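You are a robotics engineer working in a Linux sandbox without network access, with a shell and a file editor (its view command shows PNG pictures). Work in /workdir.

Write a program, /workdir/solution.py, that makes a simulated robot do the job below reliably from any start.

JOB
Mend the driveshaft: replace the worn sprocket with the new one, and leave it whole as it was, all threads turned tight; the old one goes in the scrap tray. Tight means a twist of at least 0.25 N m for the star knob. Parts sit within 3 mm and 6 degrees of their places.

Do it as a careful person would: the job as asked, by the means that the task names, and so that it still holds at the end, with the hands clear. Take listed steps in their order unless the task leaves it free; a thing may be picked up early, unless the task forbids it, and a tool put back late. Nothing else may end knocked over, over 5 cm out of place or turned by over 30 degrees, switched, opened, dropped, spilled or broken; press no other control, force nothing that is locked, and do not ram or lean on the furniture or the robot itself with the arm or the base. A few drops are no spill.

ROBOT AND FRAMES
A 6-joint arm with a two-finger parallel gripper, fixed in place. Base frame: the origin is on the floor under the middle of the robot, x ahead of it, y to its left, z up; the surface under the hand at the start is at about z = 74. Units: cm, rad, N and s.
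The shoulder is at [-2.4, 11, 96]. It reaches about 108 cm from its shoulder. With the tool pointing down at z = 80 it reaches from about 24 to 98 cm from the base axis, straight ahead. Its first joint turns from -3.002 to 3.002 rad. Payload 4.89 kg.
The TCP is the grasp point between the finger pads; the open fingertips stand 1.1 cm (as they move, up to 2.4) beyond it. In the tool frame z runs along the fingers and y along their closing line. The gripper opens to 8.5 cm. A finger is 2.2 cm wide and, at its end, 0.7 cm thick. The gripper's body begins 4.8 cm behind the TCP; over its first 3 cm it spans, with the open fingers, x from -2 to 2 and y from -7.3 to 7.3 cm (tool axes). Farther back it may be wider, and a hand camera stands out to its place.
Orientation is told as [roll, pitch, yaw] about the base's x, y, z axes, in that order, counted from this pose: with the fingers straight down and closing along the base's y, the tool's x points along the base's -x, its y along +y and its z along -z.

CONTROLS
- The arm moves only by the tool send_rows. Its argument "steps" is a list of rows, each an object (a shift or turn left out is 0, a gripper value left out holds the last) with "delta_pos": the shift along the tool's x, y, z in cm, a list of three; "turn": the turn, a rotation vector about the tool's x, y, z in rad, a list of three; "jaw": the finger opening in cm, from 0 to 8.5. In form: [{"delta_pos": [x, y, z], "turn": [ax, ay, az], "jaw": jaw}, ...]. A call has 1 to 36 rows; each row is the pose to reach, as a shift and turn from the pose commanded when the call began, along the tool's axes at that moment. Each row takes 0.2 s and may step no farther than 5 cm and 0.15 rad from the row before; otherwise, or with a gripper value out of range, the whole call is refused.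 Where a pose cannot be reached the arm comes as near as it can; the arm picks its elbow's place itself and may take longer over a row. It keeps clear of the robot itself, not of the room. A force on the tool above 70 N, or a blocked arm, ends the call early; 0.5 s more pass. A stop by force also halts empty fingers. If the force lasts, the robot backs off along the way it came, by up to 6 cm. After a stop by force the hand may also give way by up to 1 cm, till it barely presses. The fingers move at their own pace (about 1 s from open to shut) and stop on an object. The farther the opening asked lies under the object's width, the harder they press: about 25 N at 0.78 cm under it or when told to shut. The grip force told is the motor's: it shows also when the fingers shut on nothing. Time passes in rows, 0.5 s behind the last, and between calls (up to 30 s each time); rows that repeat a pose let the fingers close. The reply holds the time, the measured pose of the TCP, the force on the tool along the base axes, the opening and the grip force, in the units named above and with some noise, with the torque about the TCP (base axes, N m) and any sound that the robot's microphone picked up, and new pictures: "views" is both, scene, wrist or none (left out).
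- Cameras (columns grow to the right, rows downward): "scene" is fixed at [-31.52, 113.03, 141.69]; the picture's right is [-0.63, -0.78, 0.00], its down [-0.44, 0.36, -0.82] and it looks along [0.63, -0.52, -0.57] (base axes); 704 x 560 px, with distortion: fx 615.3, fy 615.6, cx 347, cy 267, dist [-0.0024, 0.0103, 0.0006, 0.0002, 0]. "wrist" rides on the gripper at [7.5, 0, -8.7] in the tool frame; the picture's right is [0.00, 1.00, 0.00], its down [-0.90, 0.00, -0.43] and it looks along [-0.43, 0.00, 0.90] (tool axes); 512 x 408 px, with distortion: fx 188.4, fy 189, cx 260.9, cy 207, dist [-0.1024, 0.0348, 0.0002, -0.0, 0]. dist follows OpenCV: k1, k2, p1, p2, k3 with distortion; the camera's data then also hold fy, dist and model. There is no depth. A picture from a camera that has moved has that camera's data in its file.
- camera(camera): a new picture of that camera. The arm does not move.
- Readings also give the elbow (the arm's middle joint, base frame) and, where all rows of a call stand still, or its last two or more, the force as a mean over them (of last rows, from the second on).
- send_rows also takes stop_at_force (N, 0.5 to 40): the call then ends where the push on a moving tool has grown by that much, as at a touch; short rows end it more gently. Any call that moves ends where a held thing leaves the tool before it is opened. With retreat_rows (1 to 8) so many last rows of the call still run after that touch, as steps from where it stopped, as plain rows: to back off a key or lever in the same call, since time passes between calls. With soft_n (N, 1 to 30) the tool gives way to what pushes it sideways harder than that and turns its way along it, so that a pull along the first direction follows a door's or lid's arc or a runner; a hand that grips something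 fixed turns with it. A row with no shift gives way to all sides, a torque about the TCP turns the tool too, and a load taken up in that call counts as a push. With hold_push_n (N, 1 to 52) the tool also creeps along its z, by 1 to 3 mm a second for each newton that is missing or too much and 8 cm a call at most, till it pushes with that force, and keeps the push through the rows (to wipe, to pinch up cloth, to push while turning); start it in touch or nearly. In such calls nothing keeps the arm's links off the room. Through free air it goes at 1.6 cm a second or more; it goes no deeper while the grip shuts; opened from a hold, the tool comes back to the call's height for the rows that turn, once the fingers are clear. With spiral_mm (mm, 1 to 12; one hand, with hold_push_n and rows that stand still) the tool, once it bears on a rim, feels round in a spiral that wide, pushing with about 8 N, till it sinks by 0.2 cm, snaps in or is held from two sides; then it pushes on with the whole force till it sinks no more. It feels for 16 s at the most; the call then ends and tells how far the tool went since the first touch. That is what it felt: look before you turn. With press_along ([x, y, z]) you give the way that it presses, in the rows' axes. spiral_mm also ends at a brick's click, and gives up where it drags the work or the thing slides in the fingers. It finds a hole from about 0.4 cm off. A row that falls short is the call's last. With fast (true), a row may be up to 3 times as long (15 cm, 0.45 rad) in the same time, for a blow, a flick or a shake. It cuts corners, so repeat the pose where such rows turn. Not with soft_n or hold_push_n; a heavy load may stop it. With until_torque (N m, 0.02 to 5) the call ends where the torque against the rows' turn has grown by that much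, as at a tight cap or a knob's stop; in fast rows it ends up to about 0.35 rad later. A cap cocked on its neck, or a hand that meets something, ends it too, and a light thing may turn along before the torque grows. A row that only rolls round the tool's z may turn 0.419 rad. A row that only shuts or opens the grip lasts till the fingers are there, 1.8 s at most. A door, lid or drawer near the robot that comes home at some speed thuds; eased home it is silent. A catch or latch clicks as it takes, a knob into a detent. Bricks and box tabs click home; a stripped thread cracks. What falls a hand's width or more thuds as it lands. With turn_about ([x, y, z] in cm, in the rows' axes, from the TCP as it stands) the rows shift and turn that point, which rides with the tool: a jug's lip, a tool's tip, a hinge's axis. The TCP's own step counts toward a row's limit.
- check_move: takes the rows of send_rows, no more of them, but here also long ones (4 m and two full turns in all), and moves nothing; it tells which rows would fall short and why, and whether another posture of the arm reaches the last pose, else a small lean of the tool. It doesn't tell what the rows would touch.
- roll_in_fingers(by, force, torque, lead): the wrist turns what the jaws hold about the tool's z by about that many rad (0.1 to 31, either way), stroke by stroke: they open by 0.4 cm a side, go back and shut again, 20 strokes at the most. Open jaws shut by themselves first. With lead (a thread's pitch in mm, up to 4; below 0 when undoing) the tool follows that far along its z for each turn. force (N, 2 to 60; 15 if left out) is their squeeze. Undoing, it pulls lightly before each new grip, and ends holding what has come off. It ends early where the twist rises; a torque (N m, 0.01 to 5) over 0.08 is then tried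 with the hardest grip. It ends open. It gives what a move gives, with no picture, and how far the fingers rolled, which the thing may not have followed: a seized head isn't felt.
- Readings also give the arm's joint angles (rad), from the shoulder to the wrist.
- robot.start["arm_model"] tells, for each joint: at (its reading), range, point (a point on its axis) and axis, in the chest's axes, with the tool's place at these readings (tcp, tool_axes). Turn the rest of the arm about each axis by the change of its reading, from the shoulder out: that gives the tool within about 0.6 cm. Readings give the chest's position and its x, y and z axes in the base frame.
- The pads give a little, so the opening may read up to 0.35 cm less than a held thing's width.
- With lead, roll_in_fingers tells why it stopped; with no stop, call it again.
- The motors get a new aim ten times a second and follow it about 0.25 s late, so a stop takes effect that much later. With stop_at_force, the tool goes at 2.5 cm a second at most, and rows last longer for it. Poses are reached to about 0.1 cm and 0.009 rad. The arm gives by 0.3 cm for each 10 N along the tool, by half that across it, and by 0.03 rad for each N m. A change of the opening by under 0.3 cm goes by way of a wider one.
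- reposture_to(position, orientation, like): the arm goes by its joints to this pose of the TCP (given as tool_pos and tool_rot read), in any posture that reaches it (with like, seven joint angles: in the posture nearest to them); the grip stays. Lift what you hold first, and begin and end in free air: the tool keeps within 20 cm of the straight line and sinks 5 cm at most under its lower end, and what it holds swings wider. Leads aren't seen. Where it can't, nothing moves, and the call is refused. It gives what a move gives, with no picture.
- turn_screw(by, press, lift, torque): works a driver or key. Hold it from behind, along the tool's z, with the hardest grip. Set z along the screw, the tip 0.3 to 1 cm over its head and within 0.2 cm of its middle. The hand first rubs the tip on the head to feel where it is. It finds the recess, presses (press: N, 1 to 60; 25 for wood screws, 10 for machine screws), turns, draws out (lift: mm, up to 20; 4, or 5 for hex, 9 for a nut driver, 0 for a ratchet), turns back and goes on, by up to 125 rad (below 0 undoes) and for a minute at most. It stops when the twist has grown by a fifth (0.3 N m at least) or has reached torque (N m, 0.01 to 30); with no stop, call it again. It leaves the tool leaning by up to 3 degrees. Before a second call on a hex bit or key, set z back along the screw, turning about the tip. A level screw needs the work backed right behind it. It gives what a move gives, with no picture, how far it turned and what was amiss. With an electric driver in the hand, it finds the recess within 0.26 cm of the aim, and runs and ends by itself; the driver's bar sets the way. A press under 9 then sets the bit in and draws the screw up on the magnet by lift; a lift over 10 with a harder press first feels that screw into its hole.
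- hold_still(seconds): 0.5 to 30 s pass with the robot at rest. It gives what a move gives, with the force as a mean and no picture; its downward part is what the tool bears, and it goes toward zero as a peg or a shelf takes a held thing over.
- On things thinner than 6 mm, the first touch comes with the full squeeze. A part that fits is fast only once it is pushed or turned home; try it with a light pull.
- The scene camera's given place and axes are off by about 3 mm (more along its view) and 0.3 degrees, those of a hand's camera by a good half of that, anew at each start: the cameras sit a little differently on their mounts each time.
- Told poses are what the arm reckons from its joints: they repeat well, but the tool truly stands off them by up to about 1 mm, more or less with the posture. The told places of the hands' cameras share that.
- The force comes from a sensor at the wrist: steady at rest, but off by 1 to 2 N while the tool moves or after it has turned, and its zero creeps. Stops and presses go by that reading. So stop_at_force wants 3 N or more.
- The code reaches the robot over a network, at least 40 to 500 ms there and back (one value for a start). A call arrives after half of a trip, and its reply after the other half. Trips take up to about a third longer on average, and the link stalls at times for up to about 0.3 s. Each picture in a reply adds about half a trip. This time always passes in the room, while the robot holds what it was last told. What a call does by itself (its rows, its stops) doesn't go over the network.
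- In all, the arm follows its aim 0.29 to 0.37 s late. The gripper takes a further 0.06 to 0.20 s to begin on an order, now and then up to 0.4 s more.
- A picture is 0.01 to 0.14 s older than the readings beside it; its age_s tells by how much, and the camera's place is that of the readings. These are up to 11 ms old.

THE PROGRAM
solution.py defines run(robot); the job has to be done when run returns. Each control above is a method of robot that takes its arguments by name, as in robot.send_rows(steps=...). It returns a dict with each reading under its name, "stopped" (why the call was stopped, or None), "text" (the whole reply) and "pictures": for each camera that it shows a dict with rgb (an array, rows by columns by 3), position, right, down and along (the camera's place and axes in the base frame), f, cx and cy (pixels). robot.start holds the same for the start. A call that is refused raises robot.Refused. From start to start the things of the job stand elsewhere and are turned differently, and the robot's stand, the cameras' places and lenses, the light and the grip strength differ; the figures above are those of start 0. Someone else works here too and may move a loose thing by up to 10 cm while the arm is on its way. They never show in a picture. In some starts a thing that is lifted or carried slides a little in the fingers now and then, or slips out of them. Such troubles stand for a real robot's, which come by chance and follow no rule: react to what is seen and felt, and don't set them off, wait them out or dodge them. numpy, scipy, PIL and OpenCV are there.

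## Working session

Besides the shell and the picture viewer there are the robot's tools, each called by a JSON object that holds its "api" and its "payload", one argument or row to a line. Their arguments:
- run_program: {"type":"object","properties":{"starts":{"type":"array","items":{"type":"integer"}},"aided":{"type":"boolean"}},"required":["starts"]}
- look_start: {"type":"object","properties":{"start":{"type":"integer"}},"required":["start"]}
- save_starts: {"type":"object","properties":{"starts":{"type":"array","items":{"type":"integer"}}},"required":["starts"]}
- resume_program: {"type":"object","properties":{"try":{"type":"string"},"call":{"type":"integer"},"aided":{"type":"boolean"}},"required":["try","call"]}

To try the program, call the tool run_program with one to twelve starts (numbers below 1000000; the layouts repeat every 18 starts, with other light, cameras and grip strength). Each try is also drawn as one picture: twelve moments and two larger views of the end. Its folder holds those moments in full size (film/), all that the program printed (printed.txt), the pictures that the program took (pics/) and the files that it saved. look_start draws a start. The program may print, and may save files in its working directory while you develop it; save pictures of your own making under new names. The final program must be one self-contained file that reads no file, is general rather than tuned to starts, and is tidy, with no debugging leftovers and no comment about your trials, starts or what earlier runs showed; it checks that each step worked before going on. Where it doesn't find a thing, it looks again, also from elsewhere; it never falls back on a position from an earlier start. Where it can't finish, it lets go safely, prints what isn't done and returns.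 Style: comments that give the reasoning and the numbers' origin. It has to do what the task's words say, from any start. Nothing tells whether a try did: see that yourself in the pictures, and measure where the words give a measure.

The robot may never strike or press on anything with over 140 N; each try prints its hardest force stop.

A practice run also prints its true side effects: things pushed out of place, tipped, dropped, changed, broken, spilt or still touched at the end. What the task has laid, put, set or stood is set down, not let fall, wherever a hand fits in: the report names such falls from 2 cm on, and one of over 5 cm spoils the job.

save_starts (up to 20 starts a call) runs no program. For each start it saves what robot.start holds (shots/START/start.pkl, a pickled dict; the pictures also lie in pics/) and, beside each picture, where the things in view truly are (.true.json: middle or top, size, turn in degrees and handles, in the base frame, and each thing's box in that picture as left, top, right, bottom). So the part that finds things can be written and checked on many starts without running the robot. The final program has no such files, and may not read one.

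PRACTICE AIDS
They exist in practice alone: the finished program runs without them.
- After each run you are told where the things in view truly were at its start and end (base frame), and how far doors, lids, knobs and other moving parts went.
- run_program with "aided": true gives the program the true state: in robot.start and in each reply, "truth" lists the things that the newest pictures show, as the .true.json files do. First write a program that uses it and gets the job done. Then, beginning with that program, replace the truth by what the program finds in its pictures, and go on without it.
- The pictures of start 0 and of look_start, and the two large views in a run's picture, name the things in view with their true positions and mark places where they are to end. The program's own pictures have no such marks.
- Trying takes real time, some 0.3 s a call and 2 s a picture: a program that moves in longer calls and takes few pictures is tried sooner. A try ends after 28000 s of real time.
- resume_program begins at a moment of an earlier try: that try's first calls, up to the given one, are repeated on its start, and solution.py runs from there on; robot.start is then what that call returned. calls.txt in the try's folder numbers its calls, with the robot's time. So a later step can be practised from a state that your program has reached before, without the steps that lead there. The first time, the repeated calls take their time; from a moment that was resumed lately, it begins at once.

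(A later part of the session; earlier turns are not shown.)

View /workdir/runs/023_start308/film.png

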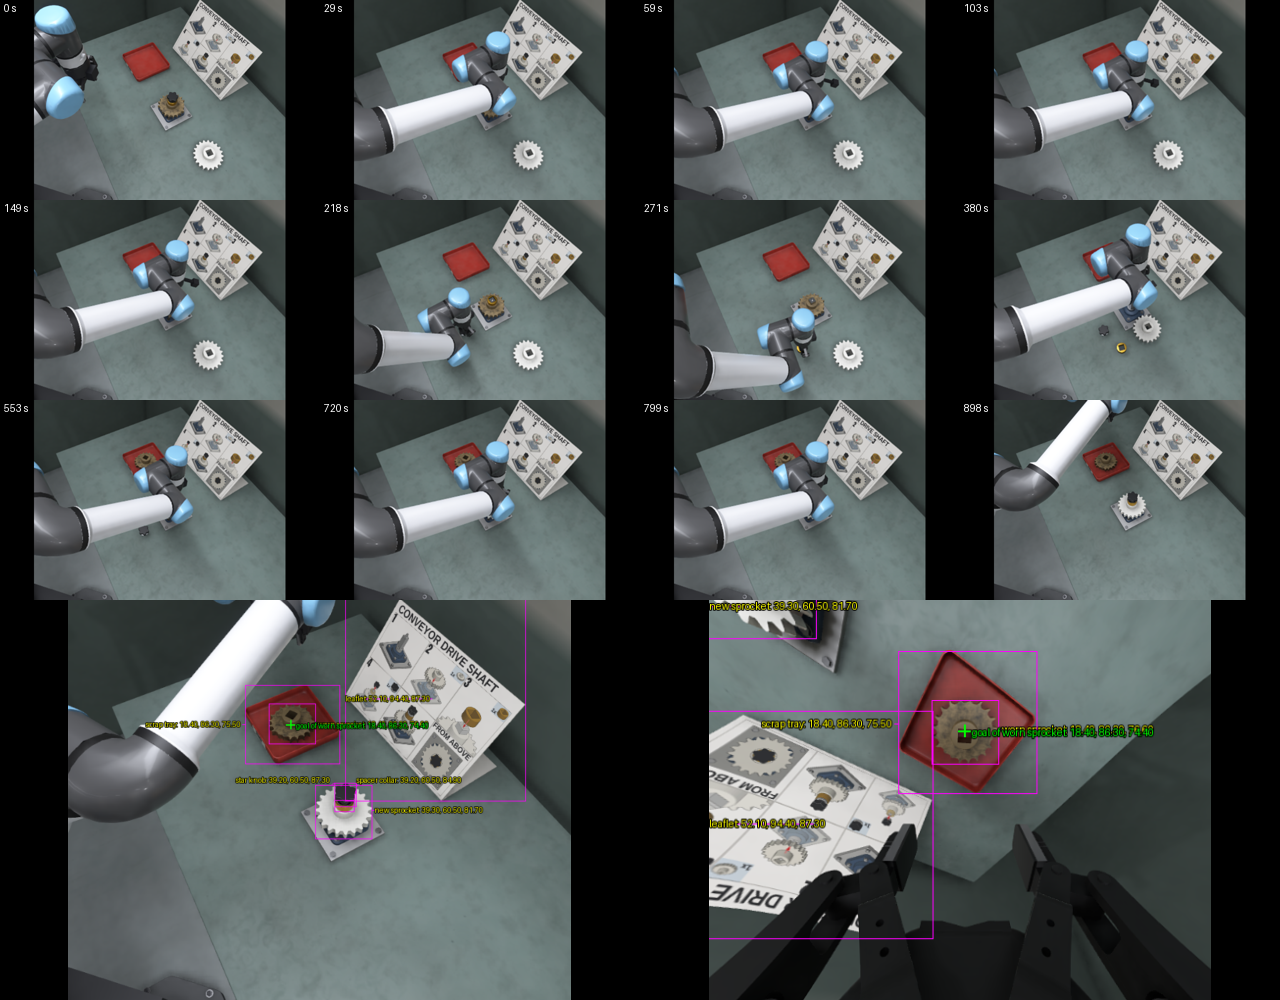

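{"api": "run_program", "payload": {
  "starts": [312,313,314,315,316,317,4018,50123,77777,123456,654321,999983]
}}

```text
start 312: the program ran to its end; ended at 783 s after 402 calls; force stops 0; side effects: none; picture: runs/024_start312/film.png
truly, at the start (base frame, cm): new sprocket middle [63.0, 42.9, 76.2], turned 126.0 degrees; spacer collar middle [46.3, 53.4, 84.9], turned -45.0 degrees; star knob middle [46.3, 53.4, 87.3], turned -45.0 degrees; worn sprocket middle [46.3, 53.4, 81.7], turned -45.0 degrees; scrap tray top [25.5, 79.2, 74.4], turned -45.0 degrees
truly, at the end (base frame, cm): new sprocket middle [46.4, 53.4, 81.7], turned 135.0 degrees; spacer collar middle [46.3, 53.4, 84.9], turned -45.0 degrees; star knob middle [46.3, 53.4, 87.3], turned 88.0 degrees; worn sprocket middle [25.5, 79.2, 76.6], turned -31.0 degrees; scrap tray top [25.5, 79.2, 74.4], turned -45.0 degrees; scrap tray middle [25.5, 79.2, 75.5], turned -45.0 degrees
Trying again: the star knob is not where it was seen.
The star knob is tight with 0.37 N m.
The drive shaft is mended.

start 313: the program ran to its end; ended at 688 s after 362 calls; force stops 0; side effects: none; picture: runs/024_start313/film.png
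truly, at the start (base frame, cm): new sprocket middle [49.4, 35.8, 76.2], turned 13.0 degrees; spacer collar middle [49.9, 64.0, 84.9], turned -45.0 degrees; star knob middle [49.9, 64.0, 87.3], turned -45.0 degrees; worn sprocket middle [49.9, 64.0, 81.7], turned -45.0 degrees; scrap tray top [29.0, 89.8, 74.4], turned -45.0 degrees
truly, at the end (base frame, cm): new sprocket middle [49.9, 64.0, 81.7], turned 45.0 degrees; spacer collar middle [49.9, 63.9, 84.9], turned -45.0 degrees; star knob middle [49.9, 64.0, 87.3], turned 95.0 degrees; worn sprocket middle [29.0, 89.9, 76.6], turned -30.0 degrees; scrap tray top [29.0, 89.8, 74.4], turned -45.0 degrees; scrap tray middle [29.0, 89.8, 75.5], turned -45.0 degrees
The star knob is tight with 0.52 N m.
The drive shaft is mended.

start 314: the program ran to its end; ended at 735 s after 452 calls; force stops 0; side effects: none; picture: runs/024_start314/film.png
truly, at the start (base frame, cm): new sprocket middle [67.7, 41.4, 76.2], turned -51.0 degrees; spacer collar middle [53.4, 60.4, 84.9], turned -45.0 degrees; star knob middle [53.4, 60.4, 87.3], turned -45.0 degrees; worn sprocket middle [53.4, 60.4, 81.7], turned -45.0 degrees; scrap tray top [32.5, 86.3, 74.4], turned -45.0 degrees
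truly, at the end (base frame, cm): new sprocket middle [53.4, 60.4, 81.7], turned -45.0 degrees; spacer collar middle [53.4, 60.4, 84.9], turned -45.0 degrees; star knob middle [53.4, 60.4, 87.3], turned 90.0 degrees; worn sprocket middle [33.2, 85.1, 76.6], turned -30.0 degrees; scrap tray top [32.5, 86.3, 74.4], turned -45.0 degrees; scrap tray middle [32.5, 86.3, 75.5], turned -45.0 degrees
Trying again: the worn sprocket slipped out of the fingers.
The star knob is tight with 0.38 N m.
The drive shaft is mended.

start 315: the program ran to its end; ended at 1173 s after 569 calls; force stops 0; side effects: none; picture: runs/024_start315/film.png
truly, at the start (base frame, cm): new sprocket middle [65.6, 42.6, 76.2], turned 47.0 degrees; spacer collar middle [39.2, 60.5, 84.9], turned -45.0 degrees; star knob middle [39.2, 60.5, 87.3], turned -45.0 degrees; worn sprocket middle [39.2, 60.5, 81.7], turned -45.0 degrees; scrap tray top [18.4, 86.3, 74.4], turned -45.0 degrees
truly, at the end (base frame, cm): new sprocket middle [39.2, 60.4, 81.7], turned 45.0 degrees; spacer collar middle [39.3, 60.5, 84.9], turned -45.0 degrees; star knob middle [39.2, 60.5, 87.3], turned 161.0 degrees; worn sprocket middle [17.9, 85.8, 76.6], turned -15.0 degrees; scrap tray top [18.4, 86.3, 74.4], turned -45.0 degrees; scrap tray middle [18.4, 86.3, 75.5], turned -45.0 degrees
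Trying again: the worn sprocket slipped out of the fingers.
Trying again: the new sprocket slipped out of the fingers.
Trying again: the star knob slipped out of the fingers.
Trying again: the star knob slipped out of the fingers.
The star knob is tight with 0.41 N m.
The drive shaft is mended.

start 316: the program ran to its end; ended at 774 s after 374 calls; force stops 0; side effects: none; picture: runs/024_start316/film.png
truly, at the start (base frame, cm): new sprocket middle [47.3, 46.3, 76.2], turned -104.0 degrees; spacer collar middle [49.9, 71.1, 84.9], turned -45.0 degrees; star knob middle [49.9, 71.1, 87.3], turned -45.0 degrees; worn sprocket middle [49.9, 71.1, 81.7], turned -45.0 degrees; scrap tray top [29.0, 96.9, 74.4], turned -45.0 degrees
truly, at the end (base frame, cm): new sprocket middle [49.9, 71.1, 81.7], turned -135.0 degrees; spacer collar middle [49.9, 71.1, 84.9], turned -45.0 degrees; star knob middle [49.9, 71.1, 87.3], turned 101.0 degrees; worn sprocket middle [28.7, 97.7, 76.6], turned -21.0 degrees; scrap tray top [29.0, 96.9, 74.4], turned -45.0 degrees; scrap tray middle [29.0, 96.9, 75.5], turned -45.0 degrees; leaflet middle [64.9, 94.9, 87.3], turned -51.0 degrees
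Trying again: the worn sprocket slipped out of the fingers.
The star knob is tight with 0.45 N m.
The drive shaft is mended.

start 317: the program ran to its end; ended at 644 s after 360 calls; force stops 0; side effects: none; picture: runs/024_start317/film.png
truly, at the start (base frame, cm): new sprocket middle [66.5, 57.2, 76.2], turned -145.0 degrees; spacer collar middle [46.3, 60.4, 84.9], turned -45.0 degrees; star knob middle [46.3, 60.4, 87.3], turned -45.0 degrees; worn sprocket middle [46.3, 60.4, 81.7], turned -45.0 degrees; scrap tray top [25.5, 86.3, 74.4], turned -45.0 degrees
truly, at the end (base frame, cm): new sprocket middle [46.3, 60.5, 81.7], turned -135.0 degrees; spacer collar middle [46.4, 60.4, 84.9], turned -45.0 degrees; star knob middle [46.3, 60.4, 87.3], turned 95.0 degrees; worn sprocket middle [25.5, 86.2, 76.6], turned -15.0 degrees; scrap tray top [25.5, 86.3, 74.4], turned -45.0 degrees; scrap tray middle [25.5, 86.3, 75.5], turned -45.0 degrees; leaflet middle [56.0, 93.5, 87.3], turned -57.0 degrees
The star knob is tight with 0.54 N m.
The drive shaft is mended.

start 4018: the program ran to its end; ended at 668 s after 372 calls; force stops 0; side effects: none; picture: runs/024_start4018/film.png
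truly, at the start (base frame, cm): new sprocket middle [70.8, 54.5, 76.2], turned -113.0 degrees; spacer collar middle [53.4, 67.5, 84.9], turned -45.0 degrees; star knob middle [53.4, 67.5, 87.3], turned -45.0 degrees; worn sprocket middle [53.4, 67.5, 81.7], turned -45.0 degrees; scrap tray top [32.5, 93.3, 74.4], turned -45.0 degrees
truly, at the end (base frame, cm): new sprocket middle [53.4, 67.5, 81.7], turned -135.0 degrees; spacer collar middle [53.4, 67.5, 84.9], turned -45.0 degrees; star knob middle [53.4, 67.5, 87.3], turned 96.0 degrees; worn sprocket middle [33.3, 93.1, 76.6], turned -17.0 degrees; scrap tray top [32.5, 93.3, 74.4], turned -45.0 degrees; scrap tray middle [32.5, 93.3, 75.5], turned -45.0 degrees
The star knob is tight with 0.42 N m.
The drive shaft is mended.

start 50123: the program ran to its end; ended at 658 s after 327 calls; force stops 0; side effects: none; picture: runs/024_start50123/film.png
truly, at the start (base frame, cm): new sprocket middle [66.5, 57.2, 76.2], turned -145.0 degrees; spacer collar middle [46.3, 60.4, 84.9], turned -45.0 degrees; star knob middle [46.3, 60.4, 87.3], turned -45.0 degrees; worn sprocket middle [46.3, 60.4, 81.7], turned -45.0 degrees; scrap tray top [25.5, 86.3, 74.4], turned -45.0 degrees
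truly, at the end (base frame, cm): new sprocket middle [46.4, 60.4, 81.7], turned -135.0 degrees; spacer collar middle [46.4, 60.4, 84.9], turned -45.0 degrees; star knob middle [46.3, 60.4, 87.3], turned 94.0 degrees; worn sprocket middle [25.4, 86.2, 76.6], turned -15.0 degrees; scrap tray top [25.5, 86.3, 74.4], turned -45.0 degrees; scrap tray middle [25.5, 86.3, 75.5], turned -45.0 degrees; leaflet middle [56.0, 93.5, 87.3], turned -57.0 degrees
The star knob is tight with 0.48 N m.
The drive shaft is mended.

start 77777: the program ran to its end; ended at 682 s after 341 calls; force stops 0; side effects: none; picture: runs/024_start77777/film.png
truly, at the start (base frame, cm): new sprocket middle [58.7, 42.1, 76.2], turned -147.0 degrees; spacer collar middle [46.3, 60.4, 84.9], turned -45.0 degrees; star knob middle [46.3, 60.4, 87.3], turned -45.0 degrees; worn sprocket middle [46.3, 60.4, 81.7], turned -45.0 degrees; scrap tray top [25.5, 86.3, 74.4], turned -45.0 degrees
truly, at the end (base frame, cm): new sprocket middle [46.3, 60.5, 81.7], turned -135.0 degrees; spacer collar middle [46.4, 60.5, 84.9], turned -45.0 degrees; star knob middle [46.3, 60.4, 87.3], turned 95.0 degrees; worn sprocket middle [24.8, 85.6, 76.6], turned -15.0 degrees; scrap tray top [25.5, 86.3, 74.4], turned -45.0 degrees; scrap tray middle [25.5, 86.3, 75.5], turned -45.0 degrees
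The star knob is tight with 0.47 N m.
The drive shaft is mended.

start 123456: the program ran to its end; ended at 720 s after 388 calls; force stops 0; side effects: none; picture: runs/024_start123456/film.png
truly, at the start (base frame, cm): new sprocket middle [64.8, 35.7, 76.2], turned 107.0 degrees; spacer collar middle [46.3, 53.4, 84.9], turned -45.0 degrees; star knob middle [46.3, 53.4, 87.3], turned -45.0 degrees; worn sprocket middle [46.3, 53.4, 81.7], turned -45.0 degrees; scrap tray top [25.5, 79.2, 74.4], turned -45.0 degrees
truly, at the end (base frame, cm): new sprocket middle [46.3, 53.4, 81.7], turned 135.0 degrees; spacer collar middle [46.4, 53.4, 84.9], turned -45.0 degrees; star knob middle [46.3, 53.4, 87.3], turned 91.0 degrees; worn sprocket middle [25.5, 79.3, 76.6], turned -30.0 degrees; scrap tray top [25.5, 79.2, 74.4], turned -45.0 degrees; scrap tray middle [25.5, 79.2, 75.5], turned -45.0 degrees; leaflet middle [59.0, 88.8, 87.3], turned -42.0 degrees
Trying again: the worn sprocket slipped out of the fingers.
The star knob is tight with 0.41 N m.
The drive shaft is mended.

start 654321: the program ran to its end; ended at 697 s after 384 calls; force stops 0; side effects: none; picture: runs/024_start654321/film.png
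truly, at the start (base frame, cm): new sprocket middle [70.8, 37.2, 76.2], turned -14.0 degrees; spacer collar middle [46.3, 53.4, 84.9], turned -45.0 degrees; star knob middle [46.3, 53.4, 87.3], turned -45.0 degrees; worn sprocket middle [46.3, 53.4, 81.7], turned -45.0 degrees; scrap tray top [25.5, 79.2, 74.4], turned -45.0 degrees
truly, at the end (base frame, cm): new sprocket middle [46.3, 53.3, 81.7], turned 45.0 degrees; spacer collar middle [46.3, 53.4, 84.9], turned -44.0 degrees; star knob middle [46.3, 53.4, 87.3], turned 89.0 degrees; worn sprocket middle [25.5, 79.2, 76.6], turned -30.0 degrees; scrap tray top [25.5, 79.2, 74.4], turned -45.0 degrees; scrap tray middle [25.5, 79.2, 75.5], turned -45.0 degrees; leaflet middle [55.3, 89.4, 87.3], turned -36.0 degrees
The star knob is tight with 0.58 N m.
The drive shaft is mended.

start 999983: the program ran to its end; ended at 666 s after 370 calls; force stops 0; side effects: none; picture: runs/024_start999983/film.png
truly, at the start (base frame, cm): new sprocket middle [66.5, 57.2, 76.2], turned -145.0 degrees; spacer collar middle [46.3, 60.4, 84.9], turned -45.0 degrees; star knob middle [46.3, 60.4, 87.3], turned -45.0 degrees; worn sprocket middle [46.3, 60.4, 81.7], turned -45.0 degrees; scrap tray top [25.5, 86.3, 74.4], turned -45.0 degrees
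truly, at the end (base frame, cm): new sprocket middle [46.3, 60.5, 81.7], turned -135.0 degrees; spacer collar middle [46.4, 60.4, 84.9], turned -46.0 degrees; star knob middle [46.3, 60.4, 87.3], turned 96.0 degrees; worn sprocket middle [25.5, 86.4, 76.6], turned -15.0 degrees; scrap tray top [25.5, 86.3, 74.4], turned -45.0 degrees; scrap tray middle [25.5, 86.3, 75.5], turned -45.0 degrees; leaflet middle [56.0, 93.5, 87.3], turned -57.0 degrees
The star knob is tight with 0.48 N m.
The drive shaft is mended.
```

View /workdir/runs/024_start315/film.png

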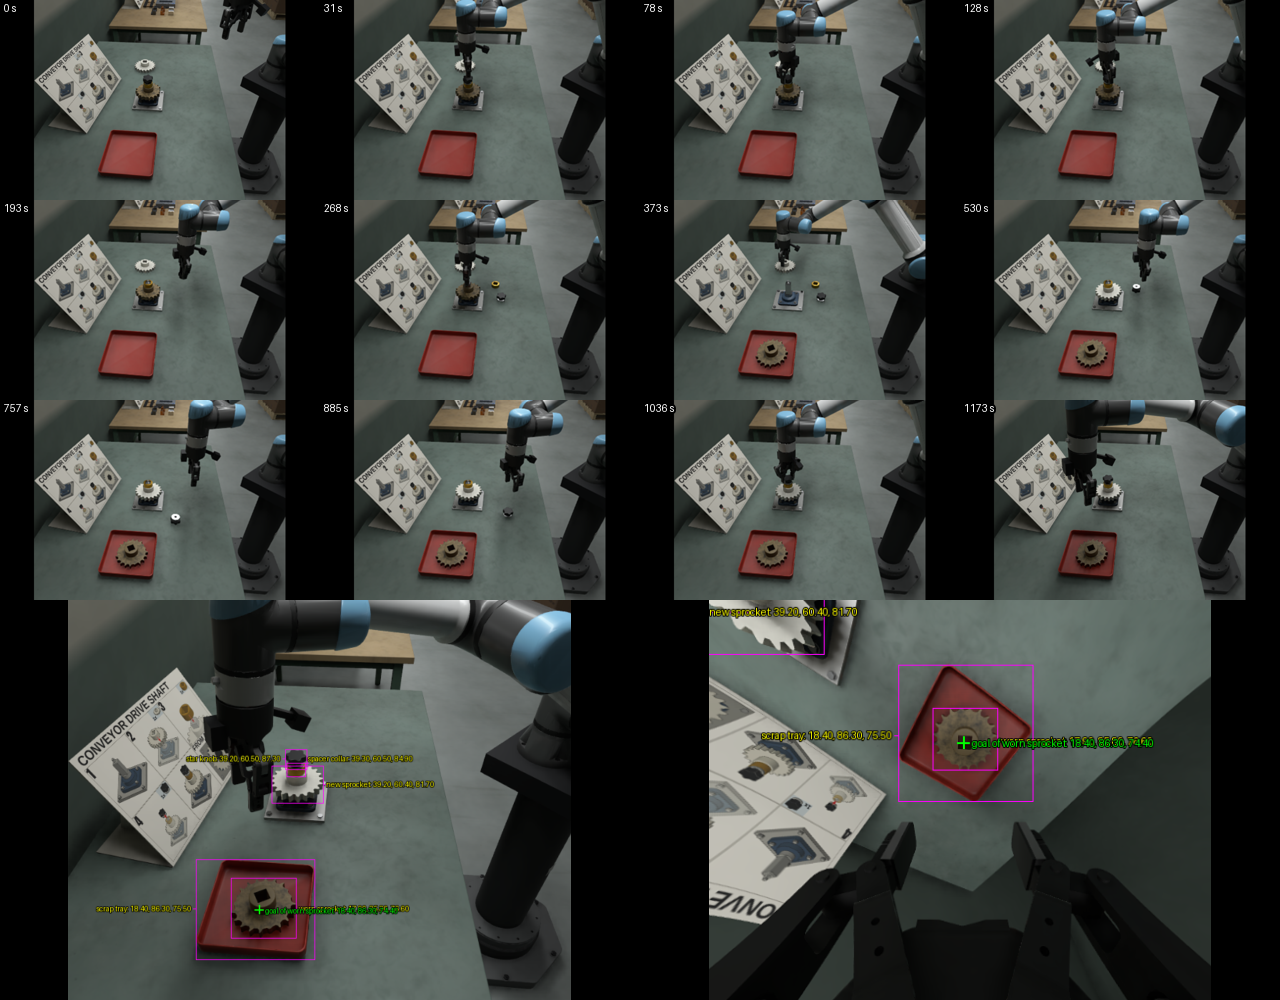

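```bash
cd /workdir && cmp dev/main.py solution.py && echo same; grep -n "truth\|pickle\|open(\|development\|INJECT" solution.py; grep -n "^import\|^from\|print(" solution.py
```

```text
same
12:from contextlib import suppress
13:from dataclasses import dataclass
15:import cv2
16:import numpy as np
17:from numpy.linalg import inv, norm
18:from scipy.spatial.transform import Rotation
1184:                print(f"Trying again: {mishap}.")
1266:            print(f"The star knob is tight with {twist:.2f} N m.")
1306:        print("The drive shaft is mended.")
1308:        print(f"Stopped: {trouble}. Not done: {'; '.join(name for name, _ in steps)}.")
```

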